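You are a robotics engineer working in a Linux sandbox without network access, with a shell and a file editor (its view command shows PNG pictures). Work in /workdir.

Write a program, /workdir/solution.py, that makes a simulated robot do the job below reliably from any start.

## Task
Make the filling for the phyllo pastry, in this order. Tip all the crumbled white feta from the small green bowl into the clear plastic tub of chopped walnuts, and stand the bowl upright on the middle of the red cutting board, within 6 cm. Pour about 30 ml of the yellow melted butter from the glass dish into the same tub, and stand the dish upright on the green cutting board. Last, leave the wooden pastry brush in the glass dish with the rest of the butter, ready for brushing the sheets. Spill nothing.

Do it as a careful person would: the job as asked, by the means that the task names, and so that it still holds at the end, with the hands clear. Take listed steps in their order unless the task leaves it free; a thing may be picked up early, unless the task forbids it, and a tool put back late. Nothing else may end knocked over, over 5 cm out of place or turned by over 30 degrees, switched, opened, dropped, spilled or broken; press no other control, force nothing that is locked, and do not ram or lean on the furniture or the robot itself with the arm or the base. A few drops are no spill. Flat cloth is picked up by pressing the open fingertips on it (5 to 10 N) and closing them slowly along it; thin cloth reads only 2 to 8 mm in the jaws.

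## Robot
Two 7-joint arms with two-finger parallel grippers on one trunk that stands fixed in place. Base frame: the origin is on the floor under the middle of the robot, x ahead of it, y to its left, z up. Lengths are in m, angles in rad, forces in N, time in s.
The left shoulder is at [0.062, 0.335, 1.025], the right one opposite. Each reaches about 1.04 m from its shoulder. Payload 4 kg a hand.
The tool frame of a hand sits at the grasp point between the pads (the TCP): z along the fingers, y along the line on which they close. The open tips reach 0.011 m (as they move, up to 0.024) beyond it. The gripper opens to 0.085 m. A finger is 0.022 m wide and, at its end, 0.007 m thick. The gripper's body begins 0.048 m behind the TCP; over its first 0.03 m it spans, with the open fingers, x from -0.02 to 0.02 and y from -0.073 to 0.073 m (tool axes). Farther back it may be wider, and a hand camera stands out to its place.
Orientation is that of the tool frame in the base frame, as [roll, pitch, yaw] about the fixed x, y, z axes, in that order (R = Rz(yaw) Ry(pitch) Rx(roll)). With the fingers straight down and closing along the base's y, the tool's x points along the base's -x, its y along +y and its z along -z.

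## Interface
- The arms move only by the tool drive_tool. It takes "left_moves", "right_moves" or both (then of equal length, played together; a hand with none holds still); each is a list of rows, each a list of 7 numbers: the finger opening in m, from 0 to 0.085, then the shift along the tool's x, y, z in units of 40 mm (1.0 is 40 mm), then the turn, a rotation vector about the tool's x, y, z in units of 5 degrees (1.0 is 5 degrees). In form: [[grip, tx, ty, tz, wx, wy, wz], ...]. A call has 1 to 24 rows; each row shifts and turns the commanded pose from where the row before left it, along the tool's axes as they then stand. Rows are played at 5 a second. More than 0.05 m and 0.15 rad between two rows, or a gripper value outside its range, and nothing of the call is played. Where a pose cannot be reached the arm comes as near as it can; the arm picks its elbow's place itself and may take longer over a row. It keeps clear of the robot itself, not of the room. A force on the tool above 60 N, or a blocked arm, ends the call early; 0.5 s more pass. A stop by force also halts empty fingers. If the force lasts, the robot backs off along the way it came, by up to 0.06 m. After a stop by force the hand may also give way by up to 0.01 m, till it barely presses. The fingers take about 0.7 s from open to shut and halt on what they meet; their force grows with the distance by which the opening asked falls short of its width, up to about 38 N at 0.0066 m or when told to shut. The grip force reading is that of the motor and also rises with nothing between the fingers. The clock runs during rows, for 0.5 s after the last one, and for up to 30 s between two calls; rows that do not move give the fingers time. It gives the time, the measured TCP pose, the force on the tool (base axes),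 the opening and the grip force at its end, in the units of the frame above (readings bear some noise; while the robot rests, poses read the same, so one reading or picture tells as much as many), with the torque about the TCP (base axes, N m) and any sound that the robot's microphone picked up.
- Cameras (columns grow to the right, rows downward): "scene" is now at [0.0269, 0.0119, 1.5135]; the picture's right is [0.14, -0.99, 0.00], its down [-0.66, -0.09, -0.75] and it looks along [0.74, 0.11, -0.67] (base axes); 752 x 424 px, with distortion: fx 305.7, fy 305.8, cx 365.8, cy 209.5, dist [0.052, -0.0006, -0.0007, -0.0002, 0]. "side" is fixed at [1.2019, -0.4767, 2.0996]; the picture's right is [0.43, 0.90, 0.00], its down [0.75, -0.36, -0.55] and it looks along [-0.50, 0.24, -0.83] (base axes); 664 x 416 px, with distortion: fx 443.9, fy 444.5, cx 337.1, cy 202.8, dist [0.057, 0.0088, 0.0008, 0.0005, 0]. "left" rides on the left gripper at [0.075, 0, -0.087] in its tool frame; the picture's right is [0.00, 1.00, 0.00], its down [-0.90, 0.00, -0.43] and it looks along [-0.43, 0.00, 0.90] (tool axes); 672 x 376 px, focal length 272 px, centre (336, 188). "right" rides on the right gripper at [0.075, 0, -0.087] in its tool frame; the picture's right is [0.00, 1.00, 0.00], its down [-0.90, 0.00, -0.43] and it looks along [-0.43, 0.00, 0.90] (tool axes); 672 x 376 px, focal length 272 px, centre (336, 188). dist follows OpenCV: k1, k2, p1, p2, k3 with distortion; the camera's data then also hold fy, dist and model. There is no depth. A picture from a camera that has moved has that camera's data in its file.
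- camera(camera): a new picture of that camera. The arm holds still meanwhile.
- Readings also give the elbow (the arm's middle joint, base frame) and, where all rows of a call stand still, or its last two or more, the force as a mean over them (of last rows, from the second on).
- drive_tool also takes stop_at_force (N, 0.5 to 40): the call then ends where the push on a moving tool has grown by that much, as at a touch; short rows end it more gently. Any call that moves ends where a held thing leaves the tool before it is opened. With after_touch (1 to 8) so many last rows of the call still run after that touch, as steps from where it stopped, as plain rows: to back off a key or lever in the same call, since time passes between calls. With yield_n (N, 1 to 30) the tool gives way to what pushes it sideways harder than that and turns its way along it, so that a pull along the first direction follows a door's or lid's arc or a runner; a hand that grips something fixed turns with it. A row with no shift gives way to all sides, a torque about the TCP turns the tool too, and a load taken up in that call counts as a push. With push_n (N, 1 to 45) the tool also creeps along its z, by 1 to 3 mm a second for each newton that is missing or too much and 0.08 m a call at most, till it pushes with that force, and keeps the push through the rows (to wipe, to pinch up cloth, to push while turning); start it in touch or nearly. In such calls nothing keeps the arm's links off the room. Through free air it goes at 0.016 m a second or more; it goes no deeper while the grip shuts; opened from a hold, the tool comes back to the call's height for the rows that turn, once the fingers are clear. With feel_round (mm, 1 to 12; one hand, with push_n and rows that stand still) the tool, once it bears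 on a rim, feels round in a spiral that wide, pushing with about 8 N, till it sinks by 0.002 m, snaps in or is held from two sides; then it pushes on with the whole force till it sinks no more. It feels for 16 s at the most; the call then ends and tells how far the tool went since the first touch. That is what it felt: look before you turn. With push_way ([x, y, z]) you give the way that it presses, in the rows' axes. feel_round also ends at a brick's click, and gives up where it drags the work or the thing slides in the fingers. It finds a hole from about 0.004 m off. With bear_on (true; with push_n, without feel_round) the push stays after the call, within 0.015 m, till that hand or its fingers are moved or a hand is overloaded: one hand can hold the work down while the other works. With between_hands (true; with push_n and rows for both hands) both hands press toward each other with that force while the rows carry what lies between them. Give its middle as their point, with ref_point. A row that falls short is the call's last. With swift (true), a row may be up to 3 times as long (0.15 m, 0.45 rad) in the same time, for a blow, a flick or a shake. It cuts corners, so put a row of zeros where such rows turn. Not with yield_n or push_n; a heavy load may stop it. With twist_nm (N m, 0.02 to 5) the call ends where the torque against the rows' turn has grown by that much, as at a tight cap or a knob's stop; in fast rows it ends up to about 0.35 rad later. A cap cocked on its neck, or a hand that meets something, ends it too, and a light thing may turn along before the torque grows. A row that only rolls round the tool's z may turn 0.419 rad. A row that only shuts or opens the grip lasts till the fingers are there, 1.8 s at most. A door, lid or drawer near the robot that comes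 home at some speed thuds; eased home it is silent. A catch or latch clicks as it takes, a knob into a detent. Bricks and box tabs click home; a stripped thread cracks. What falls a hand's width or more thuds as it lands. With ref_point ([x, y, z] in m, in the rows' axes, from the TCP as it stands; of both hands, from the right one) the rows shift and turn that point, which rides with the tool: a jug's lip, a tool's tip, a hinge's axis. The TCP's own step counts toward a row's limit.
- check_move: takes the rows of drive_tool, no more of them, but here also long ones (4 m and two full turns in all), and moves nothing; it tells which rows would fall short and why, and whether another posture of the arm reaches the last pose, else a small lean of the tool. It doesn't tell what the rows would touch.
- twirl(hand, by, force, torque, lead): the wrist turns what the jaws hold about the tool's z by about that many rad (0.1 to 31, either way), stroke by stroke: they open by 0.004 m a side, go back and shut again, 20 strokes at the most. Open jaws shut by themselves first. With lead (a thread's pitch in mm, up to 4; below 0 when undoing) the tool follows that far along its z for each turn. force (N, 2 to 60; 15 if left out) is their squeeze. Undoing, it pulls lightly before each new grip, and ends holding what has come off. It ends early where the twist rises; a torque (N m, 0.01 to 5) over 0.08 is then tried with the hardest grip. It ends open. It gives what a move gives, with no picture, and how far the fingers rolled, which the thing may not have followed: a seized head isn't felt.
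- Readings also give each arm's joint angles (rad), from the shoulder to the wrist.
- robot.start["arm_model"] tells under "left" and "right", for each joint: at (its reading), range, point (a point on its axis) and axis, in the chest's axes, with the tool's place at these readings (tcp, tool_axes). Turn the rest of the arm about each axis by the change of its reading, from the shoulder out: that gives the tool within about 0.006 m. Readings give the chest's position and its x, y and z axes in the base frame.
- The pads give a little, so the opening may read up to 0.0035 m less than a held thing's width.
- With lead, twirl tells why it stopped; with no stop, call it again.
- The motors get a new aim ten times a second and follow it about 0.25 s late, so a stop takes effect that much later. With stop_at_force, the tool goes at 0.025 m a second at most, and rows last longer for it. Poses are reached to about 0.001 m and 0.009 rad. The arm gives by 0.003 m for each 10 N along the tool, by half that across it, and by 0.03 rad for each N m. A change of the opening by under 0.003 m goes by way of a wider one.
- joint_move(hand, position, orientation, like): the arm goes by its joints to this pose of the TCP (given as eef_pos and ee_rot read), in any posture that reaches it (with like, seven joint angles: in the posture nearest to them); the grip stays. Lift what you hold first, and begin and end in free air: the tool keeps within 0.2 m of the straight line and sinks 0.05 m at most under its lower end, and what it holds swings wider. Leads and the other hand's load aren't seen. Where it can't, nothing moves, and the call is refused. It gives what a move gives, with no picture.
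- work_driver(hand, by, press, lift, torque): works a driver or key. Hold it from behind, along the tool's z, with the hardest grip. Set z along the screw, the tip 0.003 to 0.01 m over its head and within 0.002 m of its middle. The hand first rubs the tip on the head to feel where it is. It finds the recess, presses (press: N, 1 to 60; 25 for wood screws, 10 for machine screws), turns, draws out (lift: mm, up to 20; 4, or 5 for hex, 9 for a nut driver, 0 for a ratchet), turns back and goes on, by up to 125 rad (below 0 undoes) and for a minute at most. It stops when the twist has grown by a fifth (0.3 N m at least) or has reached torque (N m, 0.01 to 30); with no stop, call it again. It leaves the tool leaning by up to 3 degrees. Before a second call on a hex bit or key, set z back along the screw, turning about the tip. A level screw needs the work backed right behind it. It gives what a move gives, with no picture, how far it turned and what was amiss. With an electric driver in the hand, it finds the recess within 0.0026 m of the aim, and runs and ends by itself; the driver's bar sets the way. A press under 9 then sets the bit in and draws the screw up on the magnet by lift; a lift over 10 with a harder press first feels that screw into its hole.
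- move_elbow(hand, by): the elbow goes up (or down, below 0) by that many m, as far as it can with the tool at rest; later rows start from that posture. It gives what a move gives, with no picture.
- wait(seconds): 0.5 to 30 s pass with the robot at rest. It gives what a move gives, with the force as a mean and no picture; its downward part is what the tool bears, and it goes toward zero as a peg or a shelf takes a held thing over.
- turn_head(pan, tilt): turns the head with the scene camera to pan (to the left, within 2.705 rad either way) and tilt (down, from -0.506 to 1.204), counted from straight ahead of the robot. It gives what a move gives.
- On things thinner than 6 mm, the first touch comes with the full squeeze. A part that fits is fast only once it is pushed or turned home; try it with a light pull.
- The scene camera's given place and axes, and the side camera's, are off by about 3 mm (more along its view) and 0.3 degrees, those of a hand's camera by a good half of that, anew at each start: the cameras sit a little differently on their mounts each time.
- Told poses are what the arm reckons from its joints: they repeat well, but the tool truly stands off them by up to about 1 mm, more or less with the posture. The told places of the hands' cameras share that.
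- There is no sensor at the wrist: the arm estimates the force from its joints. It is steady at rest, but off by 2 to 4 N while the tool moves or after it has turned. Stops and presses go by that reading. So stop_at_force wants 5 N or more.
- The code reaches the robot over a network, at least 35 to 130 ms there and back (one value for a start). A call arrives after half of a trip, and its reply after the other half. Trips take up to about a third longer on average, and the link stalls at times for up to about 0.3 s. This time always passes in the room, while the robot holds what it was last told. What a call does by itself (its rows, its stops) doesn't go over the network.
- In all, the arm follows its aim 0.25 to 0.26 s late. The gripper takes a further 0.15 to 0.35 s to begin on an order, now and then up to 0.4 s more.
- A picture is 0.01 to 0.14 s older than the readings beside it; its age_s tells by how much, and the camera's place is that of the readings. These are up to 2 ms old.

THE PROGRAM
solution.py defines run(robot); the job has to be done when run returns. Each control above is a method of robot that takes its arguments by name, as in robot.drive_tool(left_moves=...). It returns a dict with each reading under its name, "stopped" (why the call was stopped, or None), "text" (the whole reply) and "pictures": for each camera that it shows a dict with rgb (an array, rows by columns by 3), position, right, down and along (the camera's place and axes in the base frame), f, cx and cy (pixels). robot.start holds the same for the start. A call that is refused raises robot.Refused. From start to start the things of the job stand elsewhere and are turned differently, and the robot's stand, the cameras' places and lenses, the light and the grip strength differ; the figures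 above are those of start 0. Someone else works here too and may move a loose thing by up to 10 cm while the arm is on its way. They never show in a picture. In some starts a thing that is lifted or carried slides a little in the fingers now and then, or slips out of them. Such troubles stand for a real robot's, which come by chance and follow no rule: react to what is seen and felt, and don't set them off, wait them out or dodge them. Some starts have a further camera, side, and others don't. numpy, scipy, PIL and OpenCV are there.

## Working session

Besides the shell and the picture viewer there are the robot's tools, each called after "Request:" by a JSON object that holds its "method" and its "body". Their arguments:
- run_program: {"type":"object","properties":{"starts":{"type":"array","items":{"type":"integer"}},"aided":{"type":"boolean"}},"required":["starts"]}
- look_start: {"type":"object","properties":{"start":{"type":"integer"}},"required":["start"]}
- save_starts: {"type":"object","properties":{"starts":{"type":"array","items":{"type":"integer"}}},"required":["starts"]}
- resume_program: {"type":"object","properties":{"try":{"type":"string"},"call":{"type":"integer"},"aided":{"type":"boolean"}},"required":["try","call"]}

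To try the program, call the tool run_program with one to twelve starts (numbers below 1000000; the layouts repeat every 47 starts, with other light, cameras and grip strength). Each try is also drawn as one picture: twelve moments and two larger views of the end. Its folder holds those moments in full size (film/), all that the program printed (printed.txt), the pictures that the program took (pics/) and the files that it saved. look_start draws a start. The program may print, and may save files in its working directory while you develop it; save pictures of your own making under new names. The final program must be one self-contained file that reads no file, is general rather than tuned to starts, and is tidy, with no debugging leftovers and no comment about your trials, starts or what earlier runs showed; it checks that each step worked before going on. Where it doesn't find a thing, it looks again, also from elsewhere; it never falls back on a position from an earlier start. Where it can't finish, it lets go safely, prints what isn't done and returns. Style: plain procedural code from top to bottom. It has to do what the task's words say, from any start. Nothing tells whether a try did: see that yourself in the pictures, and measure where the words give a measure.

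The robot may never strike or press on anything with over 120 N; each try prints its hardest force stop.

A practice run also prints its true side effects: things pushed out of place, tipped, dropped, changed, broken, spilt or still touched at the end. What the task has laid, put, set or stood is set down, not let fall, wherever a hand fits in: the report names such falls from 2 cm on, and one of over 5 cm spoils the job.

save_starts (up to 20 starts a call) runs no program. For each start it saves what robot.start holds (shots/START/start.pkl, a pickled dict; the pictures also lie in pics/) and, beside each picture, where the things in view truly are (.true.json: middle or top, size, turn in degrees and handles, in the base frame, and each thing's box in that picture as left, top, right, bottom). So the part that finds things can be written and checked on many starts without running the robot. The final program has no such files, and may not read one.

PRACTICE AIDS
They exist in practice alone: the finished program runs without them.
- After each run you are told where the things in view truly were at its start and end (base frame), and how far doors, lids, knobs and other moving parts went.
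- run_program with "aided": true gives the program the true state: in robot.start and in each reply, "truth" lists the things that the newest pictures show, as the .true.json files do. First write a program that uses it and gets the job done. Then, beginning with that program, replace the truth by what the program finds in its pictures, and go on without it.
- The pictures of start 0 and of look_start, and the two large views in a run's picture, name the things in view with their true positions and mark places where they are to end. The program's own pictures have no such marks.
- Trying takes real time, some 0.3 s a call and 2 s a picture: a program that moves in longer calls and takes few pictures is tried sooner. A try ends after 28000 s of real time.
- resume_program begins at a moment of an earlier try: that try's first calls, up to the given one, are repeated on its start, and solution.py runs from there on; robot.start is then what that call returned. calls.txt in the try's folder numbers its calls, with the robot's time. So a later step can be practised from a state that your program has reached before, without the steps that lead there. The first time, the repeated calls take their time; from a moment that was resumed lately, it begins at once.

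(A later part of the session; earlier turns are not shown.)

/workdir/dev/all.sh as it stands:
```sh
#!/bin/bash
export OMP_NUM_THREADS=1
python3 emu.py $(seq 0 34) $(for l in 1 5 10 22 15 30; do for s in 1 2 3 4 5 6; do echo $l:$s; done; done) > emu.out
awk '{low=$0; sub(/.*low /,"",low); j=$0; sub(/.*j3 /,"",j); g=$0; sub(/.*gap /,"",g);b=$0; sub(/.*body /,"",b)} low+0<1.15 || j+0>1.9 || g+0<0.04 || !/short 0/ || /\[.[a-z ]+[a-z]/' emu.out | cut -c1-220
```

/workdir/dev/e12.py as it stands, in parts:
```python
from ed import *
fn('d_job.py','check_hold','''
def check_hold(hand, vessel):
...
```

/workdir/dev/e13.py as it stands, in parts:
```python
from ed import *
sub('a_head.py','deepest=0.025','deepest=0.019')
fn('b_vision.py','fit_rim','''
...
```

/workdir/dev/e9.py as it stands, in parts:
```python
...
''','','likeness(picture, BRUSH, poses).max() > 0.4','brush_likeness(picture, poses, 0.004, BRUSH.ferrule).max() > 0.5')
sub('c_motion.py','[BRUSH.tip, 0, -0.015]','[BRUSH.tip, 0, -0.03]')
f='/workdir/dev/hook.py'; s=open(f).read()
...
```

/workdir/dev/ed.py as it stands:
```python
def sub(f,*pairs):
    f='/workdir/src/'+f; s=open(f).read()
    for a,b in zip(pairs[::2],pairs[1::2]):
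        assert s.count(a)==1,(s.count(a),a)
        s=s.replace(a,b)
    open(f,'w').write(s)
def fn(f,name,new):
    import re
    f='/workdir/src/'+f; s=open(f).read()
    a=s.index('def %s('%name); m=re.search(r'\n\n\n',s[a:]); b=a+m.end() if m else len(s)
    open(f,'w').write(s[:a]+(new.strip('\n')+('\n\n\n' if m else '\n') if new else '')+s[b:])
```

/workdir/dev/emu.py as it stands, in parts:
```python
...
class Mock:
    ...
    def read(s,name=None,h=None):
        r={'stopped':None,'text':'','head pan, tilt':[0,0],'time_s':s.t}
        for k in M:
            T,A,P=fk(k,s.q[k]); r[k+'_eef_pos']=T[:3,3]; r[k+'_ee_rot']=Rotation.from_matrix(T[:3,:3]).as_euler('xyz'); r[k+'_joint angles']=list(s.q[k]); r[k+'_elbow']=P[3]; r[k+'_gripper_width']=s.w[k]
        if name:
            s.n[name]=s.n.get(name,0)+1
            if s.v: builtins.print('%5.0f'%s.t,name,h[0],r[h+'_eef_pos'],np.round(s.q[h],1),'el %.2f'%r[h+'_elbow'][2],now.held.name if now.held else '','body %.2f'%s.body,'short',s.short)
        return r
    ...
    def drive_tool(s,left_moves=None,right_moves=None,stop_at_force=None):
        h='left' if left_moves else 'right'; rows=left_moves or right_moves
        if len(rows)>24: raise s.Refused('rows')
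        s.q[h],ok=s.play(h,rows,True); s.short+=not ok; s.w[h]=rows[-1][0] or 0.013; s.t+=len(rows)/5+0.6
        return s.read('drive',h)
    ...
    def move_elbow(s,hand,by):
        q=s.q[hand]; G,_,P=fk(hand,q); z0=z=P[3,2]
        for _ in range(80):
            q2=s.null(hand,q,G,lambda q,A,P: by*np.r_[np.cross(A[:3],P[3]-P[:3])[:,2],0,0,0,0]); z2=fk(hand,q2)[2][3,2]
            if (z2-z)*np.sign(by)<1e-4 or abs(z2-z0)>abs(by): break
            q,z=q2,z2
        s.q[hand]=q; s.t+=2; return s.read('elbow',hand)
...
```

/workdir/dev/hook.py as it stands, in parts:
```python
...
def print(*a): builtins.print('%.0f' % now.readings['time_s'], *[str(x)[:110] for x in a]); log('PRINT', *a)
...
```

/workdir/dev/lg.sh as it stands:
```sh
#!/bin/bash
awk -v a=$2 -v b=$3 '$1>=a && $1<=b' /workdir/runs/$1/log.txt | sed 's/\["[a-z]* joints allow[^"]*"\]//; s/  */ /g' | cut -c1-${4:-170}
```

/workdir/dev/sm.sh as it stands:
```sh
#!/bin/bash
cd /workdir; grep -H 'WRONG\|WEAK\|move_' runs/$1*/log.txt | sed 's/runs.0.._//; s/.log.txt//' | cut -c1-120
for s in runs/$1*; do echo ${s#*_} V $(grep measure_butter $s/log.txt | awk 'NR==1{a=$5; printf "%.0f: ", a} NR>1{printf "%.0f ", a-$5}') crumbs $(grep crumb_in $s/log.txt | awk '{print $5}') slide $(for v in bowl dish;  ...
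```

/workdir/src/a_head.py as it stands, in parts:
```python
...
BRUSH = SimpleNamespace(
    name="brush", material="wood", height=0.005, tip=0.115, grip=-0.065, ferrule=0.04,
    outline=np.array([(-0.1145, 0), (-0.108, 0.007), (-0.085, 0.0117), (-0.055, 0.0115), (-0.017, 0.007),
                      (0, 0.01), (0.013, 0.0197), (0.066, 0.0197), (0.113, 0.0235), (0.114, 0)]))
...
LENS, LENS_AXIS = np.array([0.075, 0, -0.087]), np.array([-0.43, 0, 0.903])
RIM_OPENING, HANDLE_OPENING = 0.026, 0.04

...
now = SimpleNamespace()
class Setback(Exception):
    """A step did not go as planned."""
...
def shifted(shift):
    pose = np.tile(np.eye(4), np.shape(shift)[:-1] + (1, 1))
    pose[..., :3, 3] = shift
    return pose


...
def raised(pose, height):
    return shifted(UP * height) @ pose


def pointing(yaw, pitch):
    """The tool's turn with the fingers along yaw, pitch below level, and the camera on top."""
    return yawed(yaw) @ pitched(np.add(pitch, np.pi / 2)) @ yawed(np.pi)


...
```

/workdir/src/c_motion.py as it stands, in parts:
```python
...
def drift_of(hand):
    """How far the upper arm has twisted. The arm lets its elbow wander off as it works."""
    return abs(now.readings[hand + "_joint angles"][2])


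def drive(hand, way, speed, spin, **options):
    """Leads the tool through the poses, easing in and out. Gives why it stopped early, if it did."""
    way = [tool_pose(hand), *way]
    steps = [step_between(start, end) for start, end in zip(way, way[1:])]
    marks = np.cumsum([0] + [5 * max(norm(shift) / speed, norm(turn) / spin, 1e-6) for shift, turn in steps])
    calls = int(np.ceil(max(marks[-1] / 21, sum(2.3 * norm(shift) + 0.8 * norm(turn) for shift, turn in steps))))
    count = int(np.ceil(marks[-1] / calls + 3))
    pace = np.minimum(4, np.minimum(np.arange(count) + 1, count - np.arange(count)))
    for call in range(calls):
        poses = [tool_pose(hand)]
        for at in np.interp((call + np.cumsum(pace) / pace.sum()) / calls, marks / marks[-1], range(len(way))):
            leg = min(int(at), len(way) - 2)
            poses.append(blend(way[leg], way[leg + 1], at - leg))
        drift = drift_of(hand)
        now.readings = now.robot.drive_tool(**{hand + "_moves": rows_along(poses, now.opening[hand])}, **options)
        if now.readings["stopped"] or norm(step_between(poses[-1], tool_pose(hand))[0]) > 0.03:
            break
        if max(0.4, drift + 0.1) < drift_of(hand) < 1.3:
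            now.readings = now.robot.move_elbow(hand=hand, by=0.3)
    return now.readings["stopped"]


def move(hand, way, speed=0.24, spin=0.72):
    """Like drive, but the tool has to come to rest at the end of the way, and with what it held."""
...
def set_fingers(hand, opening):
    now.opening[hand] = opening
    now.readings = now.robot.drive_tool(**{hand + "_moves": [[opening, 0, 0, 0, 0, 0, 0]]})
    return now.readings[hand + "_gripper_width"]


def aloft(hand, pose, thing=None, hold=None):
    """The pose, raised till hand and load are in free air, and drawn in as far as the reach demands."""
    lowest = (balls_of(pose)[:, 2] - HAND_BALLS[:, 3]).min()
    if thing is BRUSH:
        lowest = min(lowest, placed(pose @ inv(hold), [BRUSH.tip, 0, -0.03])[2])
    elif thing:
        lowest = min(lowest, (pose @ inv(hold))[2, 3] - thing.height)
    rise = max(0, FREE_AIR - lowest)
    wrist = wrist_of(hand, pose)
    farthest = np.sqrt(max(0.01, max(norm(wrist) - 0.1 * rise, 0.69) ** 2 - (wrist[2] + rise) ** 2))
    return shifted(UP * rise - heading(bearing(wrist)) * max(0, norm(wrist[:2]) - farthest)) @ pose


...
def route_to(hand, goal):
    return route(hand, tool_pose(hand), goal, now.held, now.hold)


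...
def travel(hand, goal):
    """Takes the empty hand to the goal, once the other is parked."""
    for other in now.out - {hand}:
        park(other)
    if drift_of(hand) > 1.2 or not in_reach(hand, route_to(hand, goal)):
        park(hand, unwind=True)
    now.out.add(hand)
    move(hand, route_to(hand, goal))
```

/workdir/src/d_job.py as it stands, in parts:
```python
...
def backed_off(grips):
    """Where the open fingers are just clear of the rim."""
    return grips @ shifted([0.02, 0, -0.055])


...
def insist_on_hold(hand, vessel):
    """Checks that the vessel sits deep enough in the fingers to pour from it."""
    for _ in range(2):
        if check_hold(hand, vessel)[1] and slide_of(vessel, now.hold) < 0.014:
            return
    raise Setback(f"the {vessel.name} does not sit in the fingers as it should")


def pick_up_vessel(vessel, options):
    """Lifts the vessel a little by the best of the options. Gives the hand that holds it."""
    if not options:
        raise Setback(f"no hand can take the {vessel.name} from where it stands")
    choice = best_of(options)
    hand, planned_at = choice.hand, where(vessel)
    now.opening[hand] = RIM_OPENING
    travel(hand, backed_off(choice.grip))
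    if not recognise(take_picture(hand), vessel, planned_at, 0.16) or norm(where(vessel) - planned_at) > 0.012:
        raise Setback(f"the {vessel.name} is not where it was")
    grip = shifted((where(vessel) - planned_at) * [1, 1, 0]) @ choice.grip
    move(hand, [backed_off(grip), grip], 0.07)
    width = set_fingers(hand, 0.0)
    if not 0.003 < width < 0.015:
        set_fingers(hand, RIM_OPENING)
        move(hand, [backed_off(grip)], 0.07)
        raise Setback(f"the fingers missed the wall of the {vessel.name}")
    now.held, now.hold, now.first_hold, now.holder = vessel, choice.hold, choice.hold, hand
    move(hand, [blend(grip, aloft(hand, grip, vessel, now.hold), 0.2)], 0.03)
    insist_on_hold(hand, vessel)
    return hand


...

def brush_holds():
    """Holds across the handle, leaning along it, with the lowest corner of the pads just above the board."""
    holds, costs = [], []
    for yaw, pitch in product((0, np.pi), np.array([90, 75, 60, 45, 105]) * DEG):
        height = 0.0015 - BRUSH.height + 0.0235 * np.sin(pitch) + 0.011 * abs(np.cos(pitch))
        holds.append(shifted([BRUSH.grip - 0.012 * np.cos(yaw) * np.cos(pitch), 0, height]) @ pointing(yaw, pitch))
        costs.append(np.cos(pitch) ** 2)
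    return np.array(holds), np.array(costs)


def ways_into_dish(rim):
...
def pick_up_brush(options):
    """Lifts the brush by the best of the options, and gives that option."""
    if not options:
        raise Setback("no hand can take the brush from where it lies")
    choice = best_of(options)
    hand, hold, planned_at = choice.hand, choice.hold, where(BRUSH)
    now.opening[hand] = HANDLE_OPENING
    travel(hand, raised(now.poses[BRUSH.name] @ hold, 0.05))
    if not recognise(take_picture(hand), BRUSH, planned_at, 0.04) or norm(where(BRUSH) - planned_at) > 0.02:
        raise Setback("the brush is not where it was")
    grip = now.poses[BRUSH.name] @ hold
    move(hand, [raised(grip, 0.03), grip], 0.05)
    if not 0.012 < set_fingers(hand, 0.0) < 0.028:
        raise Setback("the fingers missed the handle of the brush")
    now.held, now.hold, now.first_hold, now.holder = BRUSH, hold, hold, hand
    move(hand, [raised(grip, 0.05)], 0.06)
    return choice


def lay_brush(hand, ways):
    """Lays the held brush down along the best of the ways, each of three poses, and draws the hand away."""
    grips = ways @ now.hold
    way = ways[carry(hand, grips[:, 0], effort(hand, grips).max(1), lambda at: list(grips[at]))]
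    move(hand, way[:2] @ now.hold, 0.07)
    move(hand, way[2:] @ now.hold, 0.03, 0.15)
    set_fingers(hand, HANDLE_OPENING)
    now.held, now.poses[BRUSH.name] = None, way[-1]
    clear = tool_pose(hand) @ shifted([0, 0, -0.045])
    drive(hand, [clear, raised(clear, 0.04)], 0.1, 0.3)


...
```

```bash
cd /workdir/dev; export OMP_NUM_THREADS=1; python3 - <<'E'
from ed import *
sub('a_head.py','tip=0.115, grip=-0.065, ferrule=0.04,','tip=0.115, grip=-0.065, head=0.028, ferrule=0.04,',
'RIM_OPENING, HANDLE_OPENING = 0.026, 0.04','RIM_OPENING, BRUSH_PLAY = 0.026, 0.018')
fn('d_job.py','brush_holds','''
def brush_holds():
    """Holds across the handle or, at a pinch, the head. They lean along the brush, with the pads down on the board."""
    holds, costs = [], []
    for x, yaw, pitch in product((BRUSH.grip, BRUSH.head), (0, np.pi), np.radians([90, 75, 60, 45, 105])):
        height = 0.0235 * np.sin(pitch) + 0.011 * abs(np.cos(pitch)) - BRUSH.height - 0.002
        holds.append(shifted([x - 0.012 * np.cos(yaw) * np.cos(pitch), 0, height]) @ pointing(yaw, pitch))
        costs.append(np.cos(pitch) ** 2 + 2 * (x == BRUSH.head))
    return np.array(holds), np.array(costs)
''')
sub('d_job.py','''    now.opening[hand] = HANDLE_OPENING
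    travel(hand, raised(''','''    width = 2 * np.interp(hold[0, 3], *BRUSH.outline.T)
    now.opening[hand] = width + BRUSH_PLAY
    approach(hand, raised(''',
'''    if not 0.012 < set_fingers(hand, 0.0) < 0.028:
        raise Setback("the fingers missed the handle of the brush")''','''    if not -0.011 < set_fingers(hand, 0.0) - width < 0.005:
        raise Setback("the fingers missed the brush")''',
'''    set_fingers(hand, HANDLE_OPENING)
    now.held, now.poses[BRUSH''','''    release(hand)
    now.held, now.poses[BRUSH''',
'''            set_fingers(hand, HANDLE_OPENING)''','''            release(hand)''',
'    travel(hand, backed_off(choice.grip))','    approach(hand, backed_off(choice.grip))',
'''        set_fingers(hand, RIM_OPENING)
        move(hand, [backed_off(grip)], 0.07)''','''        release(hand)
        move(hand, [backed_off(grip)], 0.07)''',
'''    set_fingers(hand, RIM_OPENING)
    now.held, now.poses[vessel''','''    release(hand)
    now.held, now.poses[vessel''',
'now.opening[hand] = RIM_OPENING','now.opening[hand] = WALL_GRIP + PLAY','BRUSH_PLAY','PLAY')
sub('a_head.py','RIM_OPENING, BRUSH_PLAY = 0.026, 0.018','WALL_GRIP, PLAY = 0.008, 0.018')
sub('c_motion.py','def aloft(','''def release(hand):
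    set_fingers(hand, min(0.085, now.readings[hand + "_gripper_width"] + PLAY))


def aloft(''',
'''    if drift_of(hand) > 1.2 or not''','''    if wound_up(hand) or not''',
'''def drive(''','''def wound_up(hand):
    return drift_of(hand) > 1.2 or abs(now.readings[hand + "_joint angles"][4]) > 2.2


def drive(''',
'''    now.out.add(hand)
    move(hand, route_to(hand, goal))
''','''    now.out.add(hand)
    move(hand, route_to(hand, goal))


def approach(hand, goal):
    """Like travel, for a hand that is to grip: it comes once more if the arm has wound up on the way."""
    travel(hand, goal)
    if wound_up(hand):
        travel(hand, goal)
''')
E
sed -i 's/s.w\[h\]=rows\[-1\]\[0\] or 0.013/s.w[h]=rows[-1][0] or (s.w[h] if now.held else s.w[h]-0.018)/' emu.py; ./build.sh; ./all.sh; WIDE=1 python3 emu.py 25:12; sed -n '/^def carry(/,/^def past/p' ../src/d_job.py
```

```text
  1:6 tub [0.37 0.42] t 240 low 1.32 j3 2.0 gap 0.15 body 0.22 short 0 joint 3 elbow 7 chk 0 
  5:2 tub [0.4  0.37] t 256 low 1.17 j3 2.0 gap 0.09 body 0.11 short 0 joint 3 elbow 14 chk 0 
  5:3 tub [0.42 0.36] t 254 low 1.17 j3 2.0 gap 0.08 body 0.13 short 0 joint 3 elbow 13 chk 0 
  5:4 tub [0.38 0.34] t 245 low 1.17 j3 2.1 gap 0.07 body 0.06 short 0 joint 3 elbow 9 chk 0 
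  5:6 tub [0.41 0.37] t 242 low 1.17 j3 2.0 gap 0.09 body 0.13 short 0 joint 3 elbow 9 chk 0 
 10:4 tub [0.3  0.35] t 262 low 1.23 j3 2.0 gap 0.06 body 0.18 short 0 joint 3 elbow 14 chk 0 
25:12 tub [0.6  0.04] t 226 low 1.27 j3 1.2 gap 0.13 body 0.15 short 0 joint 2 elbow 11 chk 0 
def carry(hand, goals, costs, then=lambda index: [], straight=False):
    """Carries the held thing to the best goal from which the arm can go on. Gives that goal's index."""
    turning = 1 - goals[..., :3, 2] @ tool_pose(hand)[:3, 2]
    for elbow in (0, 0.3, -0.1):
        if elbow:
            now.readings = now.robot.move_elbow(hand=hand, by=elbow)
        for index in cheapest(costs + 0.1 * turning, 20):
            way = [goals[index]] if straight else route_to(hand, goals[index])
            if np.isfinite(effort(hand, np.array(way[-11:]), now.held)).all() and in_reach(hand, way + then(index)):
                move(hand, way, *((0.05, 0.2) if straight else (0.13, 0.45) if now.held is DISH else (0.2, 0.65)))
                return index
    now.dead_ends.append((hand, now.first_hold))
    raise Setback(f"the arm cannot take the {now.held.name} where it has to go")


def past_load(hand, picture):
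```

```bash
cd /workdir/dev; python3 - <<'E'
from ed import *
sub('d_job.py','''    for elbow in (0, 0.3, -0.1):
        if elbow:
            now.readings = now.robot.move_elbow(hand=hand, by=elbow)
        for index''','''    for _ in range(2):
        for index''','''                return index
''','''                return index
        raise_elbow(hand)
''')
sub('c_motion.py','''            now.readings = now.robot.move_elbow(hand=hand, by=0.3)
''','''            raise_elbow(hand)
''','def drive(','''def raise_elbow(hand):
    now.readings = now.robot.move_elbow(hand=hand, by=0.3)


def drive(''')
E
./build.sh hook; cat > js.sh <<'E'
#!/bin/bash
# joint extremes of each try of a run
for d in /workdir/runs/$1_*; do python3 - $d <<'P'
import re,sys,numpy as np
J=[];E=[];F=[];n=0;T=open(sys.argv[1]+'/log.txt').read()
for l in T.splitlines():
    m=re.search(r'\] \[([-\d. ]+)\] el ([\d.]+) F (\d+)',l)
    if m and float(l.split()[0])>12: J.append([float(x) for x in m[1].split()]);E.append(float(m[2]));F.append(int(m[3]))
J=abs(np.array(J));print(sys.argv[1][18:],J.max(0),min(E),'F',max(F),'elbow',T.count(' move_ '),'joint',T.count(' joint l')+T.count(' joint r'),'chk',T.count(' check '),'leant',T.count('leant'),l.split()[0])
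P
done
E
chmod +x js.sh
```

```text
(no output)
```

Request:
{"method": "run_program", "body": {"starts": [48,95,57,69,55,52,62,77,49,68], "aided": true}}

```text
start 48: the program ran to its end; ended at 327 s after 194 calls; force stops 0; side effects: none; picture: runs/025_start48/film.png
truly, at the start (base frame, m): pinch bowl middle [0.827, 0.472, 0.968], turned -119.0 degrees; deli tub middle [0.325, 0.467, 0.982], turned 71.0 degrees; red cutting board top [0.646, 0.307, 0.952], turned 127.0 degrees; butter dish middle [0.718, 0.658, 0.968], turned -13.0 degrees; green cutting board top [0.274, 0.861, 0.956], turned 135.0 degrees; pastry brush middle [0.69, 0.315, 0.957], turned 63.0 degrees; rear right hob knob middle [0.387, 0.645, 0.956], turned to 0.0 degrees (shut 0.0, open 240.0)
truly, at the end (base frame, m): pinch bowl middle [0.625, 0.319, 0.98], turned -172.0 degrees; deli tub middle [0.325, 0.467, 0.982], turned 71.0 degrees; red cutting board top [0.646, 0.307, 0.952], turned 127.0 degrees; butter dish middle [0.264, 0.867, 0.984], turned 79.0 degrees; green cutting board top [0.274, 0.861, 0.956], turned 135.0 degrees; pastry brush middle [0.264, 0.93, 1.021], turned -90.0 degrees; rear right hob knob middle [0.387, 0.645, 0.956], turned to 0.0 degrees (shut 0.0, open 240.0); rear left hob knob middle [0.445, 0.706, 0.956], turned to 0.0 degrees (shut 0.0, open 240.0); front left hob knob middle [0.538, 0.798, 0.956], turned to 0.0 degrees (shut 0.0, open 240.0); cutting board middle [0.266, 0.87, 0.95], turned 136.0 degrees; front right hob knob middle [0.596, 0.853, 0.956], turned to 0.0 degrees (shut 0.0, open 240.0)
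truly, parts that move: rear right hob knob turns from 0 (shut) to 240 (open) degrees: 0 at the start, 0 to 0 on the way, 0 at the end; rear left hob knob turns from 0 (shut) to 240 (open) degrees: 0 at the start, 0 to 0 on the way, 0 at the end; front left hob knob turns from 0 (shut) to 240 (open) degrees: 0 at the start, 0 to 0 on the way, 0 at the end; front right hob knob turns from 0 (shut) to 240 (open) degrees: 0 at the start, 0 to 0 on the way, 0 at the end; cutlery drawer slides from 0 (shut) to 320 (open) mm: 0 at the start, 0 to 0 on the way, 0 at the end
36 Setback: the brush is not where it was

start 95: the program ran to its end; ended at 297 s after 178 calls; force stops 0; side effects: none; picture: runs/025_start95/film.png
truly, at the start (base frame, m): pinch bowl middle [0.827, 0.472, 0.968], turned -119.0 degrees; deli tub middle [0.325, 0.467, 0.982], turned 71.0 degrees; red cutting board top [0.646, 0.307, 0.952], turned 127.0 degrees; butter dish middle [0.718, 0.658, 0.968], turned -13.0 degrees; green cutting board top [0.274, 0.861, 0.956], turned 135.0 degrees; pastry brush middle [0.69, 0.315, 0.957], turned 63.0 degrees
truly, at the end (base frame, m): pinch bowl middle [0.621, 0.319, 0.98], turned -178.0 degrees; deli tub middle [0.325, 0.467, 0.982], turned 71.0 degrees; red cutting board top [0.646, 0.307, 0.952], turned 127.0 degrees; butter dish middle [0.258, 0.866, 0.984], turned 88.0 degrees; green cutting board top [0.274, 0.861, 0.956], turned 135.0 degrees; pastry brush middle [0.302, 0.912, 1.021], turned -135.0 degrees; rear right hob knob middle [0.387, 0.645, 0.956], turned to 0.0 degrees (shut 0.0, open 240.0); rear left hob knob middle [0.445, 0.706, 0.956], turned to 0.0 degrees (shut 0.0, open 240.0); front left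 hob knob middle [0.538, 0.798, 0.956], turned to 0.0 degrees (shut 0.0, open 240.0); cutting board middle [0.266, 0.87, 0.95], turned 136.0 degrees; front right hob knob middle [0.596, 0.853, 0.956], turned to 0.0 degrees (shut 0.0, open 240.0)
truly, parts that move: rear right hob knob turns from 0 (shut) to 240 (open) degrees: 0 at the start, 0 to 0 on the way, 0 at the end; rear left hob knob turns from 0 (shut) to 240 (open) degrees: 0 at the start, 0 to 0 on the way, 0 at the end; front left hob knob turns from 0 (shut) to 240 (open) degrees: 0 at the start, 0 to 0 on the way, 0 at the end; front right hob knob turns from 0 (shut) to 240 (open) degrees: 0 at the start, 0 to 0 on the way, 0 at the end; cutlery drawer slides from 0 (shut) to 320 (open) mm: 0 at the start, 0 to 0 on the way, 0 at the end

start 57: the program ran to its end; ended at 313 s after 193 calls; force stops 0; side effects: none; picture: runs/025_start57/film.png
truly, at the start (base frame, m): pinch bowl middle [0.903, -0.068, 0.968], turned 32.0 degrees; deli tub middle [0.351, 0.382, 0.982], turned 83.0 degrees; red cutting board top [0.474, 0.011, 0.952], turned 82.0 degrees; butter dish middle [0.899, 0.236, 0.968], turned -28.0 degrees; green cutting board top [0.603, 0.665, 0.956], turned 90.0 degrees; pastry brush middle [0.52, 0.065, 0.957], turned 54.0 degrees; serving spoon middle [0.588, -0.284, 0.95], turned -17.0 degrees; cutlery drawer middle [0.464, -0.37, 0.783], slid to 0.0 (shut 0.0, open 0.32); cutting board middle [0.474, 0.031, 0.946], turned 82.0 degrees; rear right hob knob middle [0.529, 0.433, 0.956], turned to 0.0 degrees (shut 0.0, open 240.0)
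truly, at the end (base frame, m): pinch bowl middle [0.476, 0.034, 0.98], turned 82.0 degrees; deli tub middle [0.351, 0.382, 0.982], turned 83.0 degrees; red cutting board top [0.474, 0.011, 0.952], turned 82.0 degrees; butter dish middle [0.606, 0.679, 0.984], turned 75.0 degrees; green cutting board top [0.603, 0.665, 0.956], turned 90.0 degrees; pastry brush middle [0.637, 0.734, 1.021], turned -120.0 degrees; cutting board middle [0.603, 0.677, 0.95], turned 91.0 degrees; rear right hob knob middle [0.529, 0.433, 0.956], turned to 0.0 degrees (shut 0.0, open 240.0); rear left hob knob middle [0.614, 0.434, 0.956], turned to 0.0 degrees (shut 0.0, open 240.0)
truly, parts that move: cutlery drawer slides from 0 (shut) to 320 (open) mm: 0 at the start, 0 to 0 on the way, 0 at the end; rear right hob knob turns from 0 (shut) to 240 (open) degrees: 0 at the start, 0 to 0 on the way, 0 at the end; rear left hob knob turns from 0 (shut) to 240 (open) degrees: 0 at the start, 0 to 0 on the way, 0 at the end; front left hob knob turns from 0 (shut) to 240 (open) degrees: 0 at the start, 0 to 0 on the way, 0 at the end; front right hob knob turns from 0 (shut) to 240 (open) degrees: 0 at the start, 0 to 0 on the way, 0 at the end; kitchen scale tare button slides from 0 (shut) to 2 (open) mm: -0 at the start, -0 to -0 on the way, -0 at the end
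260 Setback: the brush slipped out of the fingers

start 69: the program ran to its end; ended at 307 s after 188 calls; force stops 0; side effects: none; picture: runs/025_start69/film.png
truly, at the start (base frame, m): pinch bowl middle [0.933, -0.028, 0.968], turned 84.0 degrees; deli tub middle [0.386, 0.345, 0.982], turned 93.0 degrees; red cutting board top [0.524, -0.039, 0.952], turned 82.0 degrees; butter dish middle [0.885, 0.176, 0.968], turned -3.0 degrees; green cutting board top [0.653, 0.615, 0.956], turned 90.0 degrees; pastry brush middle [0.577, -0.005, 0.957], turned -179.0 degrees; serving spoon middle [0.638, -0.334, 0.95], turned -17.0 degrees; cutlery drawer middle [0.514, -0.42, 0.783], slid to 0.0 (shut 0.0, open 0.32); cutting board middle [0.524, -0.019, 0.946], turned 82.0 degrees
truly, at the end (base frame, m): pinch bowl middle [0.531, -0.024, 0.98], turned 50.0 degrees; deli tub middle [0.386, 0.345, 0.982], turned 93.0 degrees; red cutting board top [0.524, -0.039, 0.952], turned 82.0 degrees; butter dish middle [0.656, 0.623, 0.984], turned 94.0 degrees; green cutting board top [0.653, 0.615, 0.956], turned 90.0 degrees; pastry brush middle [0.7, 0.669, 1.021], turned -134.0 degrees; cutting board middle [0.653, 0.627, 0.95], turned 91.0 degrees
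truly, parts that move: cutlery drawer slides from 0 (shut) to 320 (open) mm: 0 at the start, 0 to 0 on the way, 0 at the end; rear right hob knob turns from 0 (shut) to 240 (open) degrees: 0 at the start, 0 to 0 on the way, 0 at the end; rear left hob knob turns from 0 (shut) to 240 (open) degrees: 0 at the start, 0 to 0 on the way, 0 at the end; front left hob knob turns from 0 (shut) to 240 (open) degrees: 0 at the start, 0 to 0 on the way, 0 at the end; front right hob knob turns from 0 (shut) to 240 (open) degrees: 0 at the start, 0 to 0 on the way, 0 at the end

start 55: the program ran to its end; ended at 298 s after 193 calls; force stops 0; side effects: none; picture: runs/025_start55/film.png
truly, at the start (base frame, m): pinch bowl middle [0.931, -0.372, 0.968], turned 62.0 degrees; deli tub middle [0.543, 0.114, 0.982], turned -116.0 degrees; red cutting board top [0.674, -0.239, 0.952], turned 82.0 degrees; butter dish middle [0.972, 0.019, 0.968], turned -126.0 degrees; green cutting board top [0.803, 0.415, 0.956], turned 90.0 degrees; pastry brush middle [0.74, -0.246, 0.957], turned -100.0 degrees
truly, at the end (base frame, m): pinch bowl middle [0.669, -0.214, 0.98], turned 159.0 degrees; deli tub middle [0.543, 0.114, 0.982], turned -116.0 degrees; red cutting board top [0.674, -0.239, 0.952], turned 82.0 degrees; butter dish middle [0.797, 0.429, 0.984], turned -83.0 degrees; green cutting board top [0.803, 0.415, 0.956], turned 90.0 degrees; pastry brush middle [0.86, 0.43, 1.021], turned 180.0 degrees
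truly, parts that move: rear right hob knob turns from 0 (shut) to 240 (open) degrees: 0 at the start, 0 to 0 on the way, 0 at the end; rear left hob knob turns from 0 (shut) to 240 (open) degrees: 0 at the start, 0 to 0 on the way, 0 at the end; front left hob knob turns from 0 (shut) to 240 (open) degrees: 0 at the start, 0 to 0 on the way, 0 at the end; front right hob knob turns from 0 (shut) to 240 (open) degrees: 0 at the start, 0 to 0 on the way, 0 at the end; kitchen scale tare button slides from 0 (shut) to 2 (open) mm: -0 at the start, -0 to -0 on the way, -0 at the end; cutlery drawer slides from 0 (shut) to 320 (open) mm: 0 at the start, 0 to 0 on the way, 0 at the end

start 52: the program ran to its end; ended at 310 s after 188 calls; force stops 0; side effects: none; picture: runs/025_start52/film.png
truly, at the start (base frame, m): pinch bowl middle [0.978, -0.04, 0.968], turned -126.0 degrees; deli tub middle [0.432, 0.384, 0.982], turned -86.0 degrees; red cutting board top [0.574, 0.011, 0.952], turned 82.0 degrees; butter dish middle [0.84, 0.125, 0.968], turned -62.0 degrees; green cutting board top [0.703, 0.665, 0.956], turned 90.0 degrees; pastry brush middle [0.605, -0.099, 0.957], turned -45.0 degrees; serving spoon middle [0.688, -0.284, 0.95], turned -17.0 degrees; cutlery drawer middle [0.564, -0.37, 0.783], slid to 0.0 (shut 0.0, open 0.32)
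truly, at the end (base frame, m): pinch bowl middle [0.565, 0.033, 0.98], turned -74.0 degrees; deli tub middle [0.432, 0.384, 0.982], turned -86.0 degrees; red cutting board top [0.574, 0.011, 0.952], turned 82.0 degrees; butter dish middle [0.697, 0.676, 0.984], turned -76.0 degrees; green cutting board top [0.703, 0.665, 0.956], turned 90.0 degrees; pastry brush middle [0.752, 0.706, 1.021], turned -151.0 degrees
truly, parts that move: cutlery drawer slides from 0 (shut) to 320 (open) mm: 0 at the start, 0 to 0 on the way, 0 at the end; rear right hob knob turns from 0 (shut) to 240 (open) degrees: 0 at the start, 0 to 0 on the way, 0 at the end; rear left hob knob turns from 0 (shut) to 240 (open) degrees: 0 at the start, 0 to 0 on the way, 0 at the end; front left hob knob turns from 0 (shut) to 240 (open) degrees: 0 at the start, 0 to 0 on the way, 0 at the end; front right hob knob turns from 0 (shut) to 240 (open) degrees: 0 at the start, 0 to 0 on the way, 0 at the end; kitchen scale tare button slides from 0 (shut) to 2 (open) mm: -0 at the start, -0 to -0 on the way, -0 at the end
37 Setback: the brush is not where it was

start 62: the program ran to its end; ended at 312 s after 187 calls; force stops 0; side effects: none; picture: runs/025_start62/film.png
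truly, at the start (base frame, m): pinch bowl middle [0.517, -0.824, 0.968], turned 125.0 degrees; deli tub middle [0.455, -0.276, 0.982], turned -44.0 degrees; red cutting board top [0.307, -0.575, 0.952], turned 37.0 degrees; butter dish middle [0.718, -0.76, 0.968], turned 71.0 degrees; green cutting board top [0.861, -0.204, 0.956], turned 45.0 degrees; pastry brush middle [0.326, -0.58, 0.957], turned 100.0 degrees; cutting board middle [0.321, -0.561, 0.946], turned 37.0 degrees
truly, at the end (base frame, m): pinch bowl middle [0.318, -0.559, 0.98], turned 78.0 degrees; deli tub middle [0.455, -0.276, 0.982], turned -44.0 degrees; red cutting board top [0.307, -0.575, 0.952], turned 37.0 degrees; butter dish middle [0.871, -0.195, 0.984], turned 176.0 degrees; green cutting board top [0.861, -0.204, 0.956], turned 45.0 degrees; pastry brush middle [0.926, -0.165, 1.021], turned -151.0 degrees; cutting board middle [0.321, -0.561, 0.946], turned 37.0 degrees; serving spoon middle [0.179, -0.864, 0.95], turned -62.0 degrees; microwave door middle [-0.048, 0.663, 1.149], turned to 0.0 degrees (shut 0.0, open 100.0)
truly, parts that move: microwave door turns from 0 (shut) to 100 (open) degrees: 0 at the start, 0 to 0 on the way, 0 at the end; rear right hob knob turns from 0 (shut) to 240 (open) degrees: 0 at the start, 0 to 0 on the way, 0 at the end; cutlery drawer slides from 0 (shut) to 320 (open) mm: 0 at the start, 0 to 0 on the way, 0 at the end; rear left hob knob turns from 0 (shut) to 240 (open) degrees: 0 at the start, 0 to 0 on the way, 0 at the end; front left hob knob turns from 0 (shut) to 240 (open) degrees: 0 at the start, 0 to 0 on the way, 0 at the end; front right hob knob turns from 0 (shut) to 240 (open) degrees: 0 at the start, 0 to 0 on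 the way, 0 at the end

start 77: the program ran to its end; ended at 322 s after 213 calls; force stops 0; side effects: none; picture: runs/025_start77/film.png
truly, at the start (base frame, m): pinch bowl middle [0.475, -0.891, 0.968], turned 105.0 degrees; deli tub middle [0.469, -0.247, 0.982], turned 62.0 degrees; red cutting board top [0.307, -0.575, 0.952], turned 37.0 degrees; butter dish middle [0.79, -0.695, 0.968], turned -141.0 degrees; green cutting board top [0.861, -0.203, 0.956], turned 45.0 degrees; pastry brush middle [0.371, -0.552, 0.957], turned 136.0 degrees; serving spoon middle [0.179, -0.864, 0.95], turned -62.0 degrees; cutting board middle [0.321, -0.561, 0.946], turned 37.0 degrees
truly, at the end (base frame, m): pinch bowl middle [0.318, -0.561, 0.98], turned 117.0 degrees; deli tub middle [0.469, -0.247, 0.982], turned 62.0 degrees; red cutting board top [0.307, -0.575, 0.952], turned 37.0 degrees; butter dish middle [0.865, -0.191, 0.984], turned -49.0 degrees; green cutting board top [0.861, -0.203, 0.956], turned 45.0 degrees; pastry brush middle [0.919, -0.159, 1.021], turned -150.0 degrees; cutting board middle [0.321, -0.561, 0.946], turned 37.0 degrees; serving spoon middle [0.179, -0.864, 0.95], turned -62.0 degrees; microwave door middle [-0.048, 0.663, 1.149], turned to 0.0 degrees (shut 0.0, open 100.0)
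truly, parts that move: microwave door turns from 0 (shut) to 100 (open) degrees: 0 at the start, 0 to 0 on the way, 0 at the end; rear right hob knob turns from 0 (shut) to 240 (open) degrees: 0 at the start, 0 to 0 on the way, 0 at the end; rear left hob knob turns from 0 (shut) to 240 (open) degrees: 0 at the start, 0 to 0 on the way, 0 at the end; front left hob knob turns from 0 (shut) to 240 (open) degrees: 0 at the start, 0 to 0 on the way, 0 at the end; front right hob knob turns from 0 (shut) to 240 (open) degrees: 0 at the start, 0 to 0 on the way, 0 at the end; kitchen scale tare button slides from 0 (shut) to 2 (open) mm: -0 at the start, -0 to -0 on the way, -0 at the end
32 Setback: the brush slipped out of the fingers
46 Setback: the brush slipped out of the fingers

start 49: the program ran to its end; ended at 375 s after 230 calls; force stops 0; side effects: none; picture: runs/025_start49/film.png
truly, at the start (base frame, m): pinch bowl middle [0.919, -0.352, 0.968], turned 38.0 degrees; deli tub middle [0.547, 0.16, 0.982], turned -156.0 degrees; red cutting board top [0.674, -0.239, 0.952], turned 82.0 degrees; butter dish middle [0.965, -0.002, 0.968], turned -46.0 degrees; green cutting board top [0.803, 0.415, 0.956], turned 90.0 degrees; pastry brush middle [0.663, -0.217, 0.957], turned 175.0 degrees
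truly, at the end (base frame, m): pinch bowl middle [0.678, -0.222, 0.98], turned 123.0 degrees; deli tub middle [0.547, 0.16, 0.982], turned -156.0 degrees; red cutting board top [0.674, -0.239, 0.952], turned 82.0 degrees; butter dish middle [0.806, 0.423, 0.984], turned 5.0 degrees; green cutting board top [0.803, 0.415, 0.956], turned 90.0 degrees; pastry brush middle [0.851, 0.378, 1.021], turned 136.0 degrees
truly, parts that move: cutlery drawer slides from 0 (shut) to 320 (open) mm: 0 at the start, 0 to 0 on the way, 0 at the end; rear right hob knob turns from 0 (shut) to 240 (open) degrees: 0 at the start, 0 to 0 on the way, 0 at the end; rear left hob knob turns from 0 (shut) to 240 (open) degrees: 0 at the start, 0 to 0 on the way, 0 at the end; front left hob knob turns from 0 (shut) to 240 (open) degrees: 0 at the start, 0 to 0 on the way, 0 at the end; front right hob knob turns from 0 (shut) to 240 (open) degrees: 0 at the start, 0 to 0 on the way, 0 at the end; kitchen scale tare button slides from 0 (shut) to 2 (open) mm: -0 at the start, -0 to -0 on the way, -0 at the end
256 Setback: the brush is not where it was

start 68: the program ran to its end; ended at 299 s after 187 calls; force stops 0; side effects: none; picture: runs/025_start68/film.png
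truly, at the start (base frame, m): pinch bowl middle [0.946, -0.366, 0.968], turned -163.0 degrees; deli tub middle [0.472, 0.084, 0.982], turned -4.0 degrees; red cutting board top [0.574, -0.289, 0.952], turned 82.0 degrees; butter dish middle [0.886, -0.084, 0.968], turned -6.0 degrees; green cutting board top [0.703, 0.365, 0.956], turned 90.0 degrees; pastry brush middle [0.526, -0.21, 0.957], turned -135.0 degrees; rear right hob knob middle [0.629, 0.133, 0.956], turned to 0.0 degrees (shut 0.0, open 240.0); cutting board middle [0.703, 0.377, 0.95], turned 91.0 degrees; rear left hob knob middle [0.714, 0.134, 0.956], turned to 0.0 degrees (shut 0.0, open 240.0)
truly, at the end (base frame, m): pinch bowl middle [0.571, -0.274, 0.98], turned -179.0 degrees; deli tub middle [0.472, 0.084, 0.982], turned -4.0 degrees; red cutting board top [0.574, -0.289, 0.952], turned 82.0 degrees; butter dish middle [0.704, 0.372, 0.984], turned -28.0 degrees; green cutting board top [0.703, 0.365, 0.956], turned 90.0 degrees; pastry brush middle [0.765, 0.356, 1.021], turned 165.0 degrees; plastic wrapper middle [0.612, 0.746, 0.951], its own corners [[0.718, 0.691, 0.945], [0.742, 0.801, 0.944], [0.502, 0.811, 0.94], [0.489, 0.676, 0.94]], 70% lying open; serving spoon middle [0.688, -0.584, 0.95], turned -17.0 degrees
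truly, parts that move: rear right hob knob turns from 0 (shut) to 240 (open) degrees: 0 at the start, 0 to 0 on the way, 0 at the end; rear left hob knob turns from 0 (shut) to 240 (open) degrees: 0 at the start, 0 to 0 on the way, 0 at the end; cutlery drawer slides from 0 (shut) to 320 (open) mm: 0 at the start, 0 to 0 on the way, 0 at the end; front left hob knob turns from 0 (shut) to 240 (open) degrees: 0 at the start, 0 to 0 on the way, 0 at the end; front right hob knob turns from 0 (shut) to 240 (open) degrees: 0 at the start, 0 to 0 on the way, 0 at the end; kitchen scale tare button slides from 0 (shut) to 2 (open) mm: -0 at the start, -0 to -0 on the way, -0 at the end
37 Setback: the brush slipped out of the fingers
```

```bash
cd /workdir/dev; ./js.sh 025; ./sm.sh 025 | grep -v move_; for s in 57 77 68; do ./lg.sh 025_start$s 0 600 200 | grep -B4 "brush slipped" | sed 's/\] \[[^]]*\]/]/' | cut -c1-130; done
```

```text
start48 [3.1 1.4 2.5 2.1 1.3 1.9 2.3] 1.1 F 7 elbow 19 joint 4 chk 0 leant 0 326.8
start49 [1.6 1.2 1.5 2.  1.7 1.5 1.9] 1.19 F 8 elbow 19 joint 3 chk 0 leant 0 374.5
start52 [1.5 1.2 1.8 2.2 1.4 1.9 2.3] 1.17 F 8 elbow 14 joint 4 chk 0 leant 0 310.4
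start55 [1.6 1.2 1.5 2.  1.7 1.5 1.6] 1.19 F 7 elbow 20 joint 2 chk 0 leant 0 298.1
start57 [1.8 1.8 1.7 2.2 1.3 1.9 2.4] 0.93 F 20 elbow 17 joint 2 chk 0 leant 2 312.9
start62 [1.4 1.1 0.9 2.1 1.9 1.8 2.5] 1.22 F 7 elbow 16 joint 2 chk 0 leant 0 311.5
start68 [1.5 1.1 0.9 2.  2.3 1.5 2.2] 1.23 F 15 elbow 12 joint 3 chk 1 leant 0 298.7
start69 [2.5 1.1 1.9 2.1 1.3 2.  2. ] 1.21 F 6 elbow 18 joint 3 chk 0 leant 0 306.8
start77 [1.3 1.  1.  2.1 2.1 1.8 2.3] 1.26 F 11 elbow 14 joint 2 chk 0 leant 0 321.6
start95 [2.3 0.8 2.2 2.1 1.1 1.9 2.2] 1.32 F 10 elbow 21 joint 3 chk 0 leant 2 297.2
start48:  36.0 SEE 3 recognise brush False   WRONG
start52:  37.3 SEE 3 recognise brush True [ 0.598 -0.047  0.957] err 9.5 WRONG
start55:  16.4 SEE 1 glimpse brush False   WRONG
start69:  18.9 SEE 1 glimpse brush False   WRONG
start77:  17.2 SEE 1 glimpse brush False   WRONG
start48 V 122: 26 30 crumbs False False slide 10 12 checks 0 max F 8
start49 V 119: 27 26 30 crumbs False False slide 7 9 checks 0 max F 8
start52 V 121: 24 28 crumbs False False slide 2 4 checks 0 max F 8
start55 V 118: 20 32 crumbs False False slide 5 5 checks 0 max F 7
start57 V 120: 28 crumbs False False slide 13 6 checks 0 max F 20
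start62 V 123: 14 25 32 crumbs False False slide -1 0 checks 0 max F 7
start68 V 123: 20 29 crumbs False False slide 6 4 checks 1 max F 15
start69 V 122: 20 38 crumbs False False slide 6 8 checks 0 max F 6
start77 V 121: 22 27 29 crumbs False False slide 13 18 checks 0 max F 11
start95 V 119: 39 crumbs False False slide 5 12 checks 0 max F 10
 251.7 drive l [0.3499, -0.037, 0.9761] el 1.42 F 6 w 0.0413 0.0 
 254.5 drive l [0.3494, -0.0374, 0.9779] el 1.42 F 9 w 0.0208 26.8 
 255.7 drive l [0.3511, -0.0362, 1.0237] el 1.43 F 2 w 0.0208 27.0 IN brush [-65. -1. 4.] tilt 0 
 257.7 drive l [0.4301, 0.0193, 1.0975] el 1.43 F 4 w 0.0 15.2 IN brush [-35. 75. 137.] tilt 0 stopped in row 8 (left hand): the h
 260.2 PRINT Setback: the brush slipped out of the fingers
 25.2 SEE 4 recognise brush True [ 0.374 -0.552 0.957] err 3.1
 25.2 drive r [0.4212, -0.5978, 0.9742] el 1.41 F 10 w 0.0416 0.1 
 27.7 drive r [0.4215, -0.598, 0.9761] el 1.41 F 11 w 0.0208 35.0 
 29.3 drive r [0.4206, -0.5968, 1.0208] el 1.42 F 6 w 0.0 27.1 IN brush [-67. -0. 64.] tilt 0 stopped in row 7 (right hand): the h
 31.5 PRINT Setback: the brush slipped out of the fingers
--
 37.5 drive r [0.4212, -0.5942, 0.9741] el 1.41 F 8 w 0.0407 0.0 
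 40.1 drive r [0.4216, -0.5943, 0.9761] el 1.41 F 11 w 0.0212 34.6 
 41.4 drive r [0.422, -0.5935, 1.0211] el 1.42 F 5 w 0.0212 34.9 IN brush [-67. 0. 18.] tilt 1 
 43.4 drive r [0.4356, -0.5897, 1.0912] el 1.42 F 7 w 0.0 21.1 IN brush [-64. -11. 134.] tilt 0 stopped in row 8 (right hand): the
 45.5 PRINT Setback: the brush slipped out of the fingers
 28.2 drive r [0.5679, -0.1659, 0.9762] el 1.40 F 2 w 0.0409 0.1 
 30.5 drive r [0.5682, -0.1657, 0.9779] el 1.40 F 4 w 0.0208 29.9 
 31.9 drive r [0.5677, -0.1653, 1.024] el 1.41 F 4 w 0.0208 29.8 IN brush [-64. -0. 3.] tilt 0 
 33.9 drive r [0.623, -0.1603, 1.0934] el 1.40 F 3 w 0.0 19.3 IN brush [-107. 9. 112.] tilt 0 stopped in row 10 (right hand): the 
 36.9 PRINT Setback: the brush slipped out of the fingers
```

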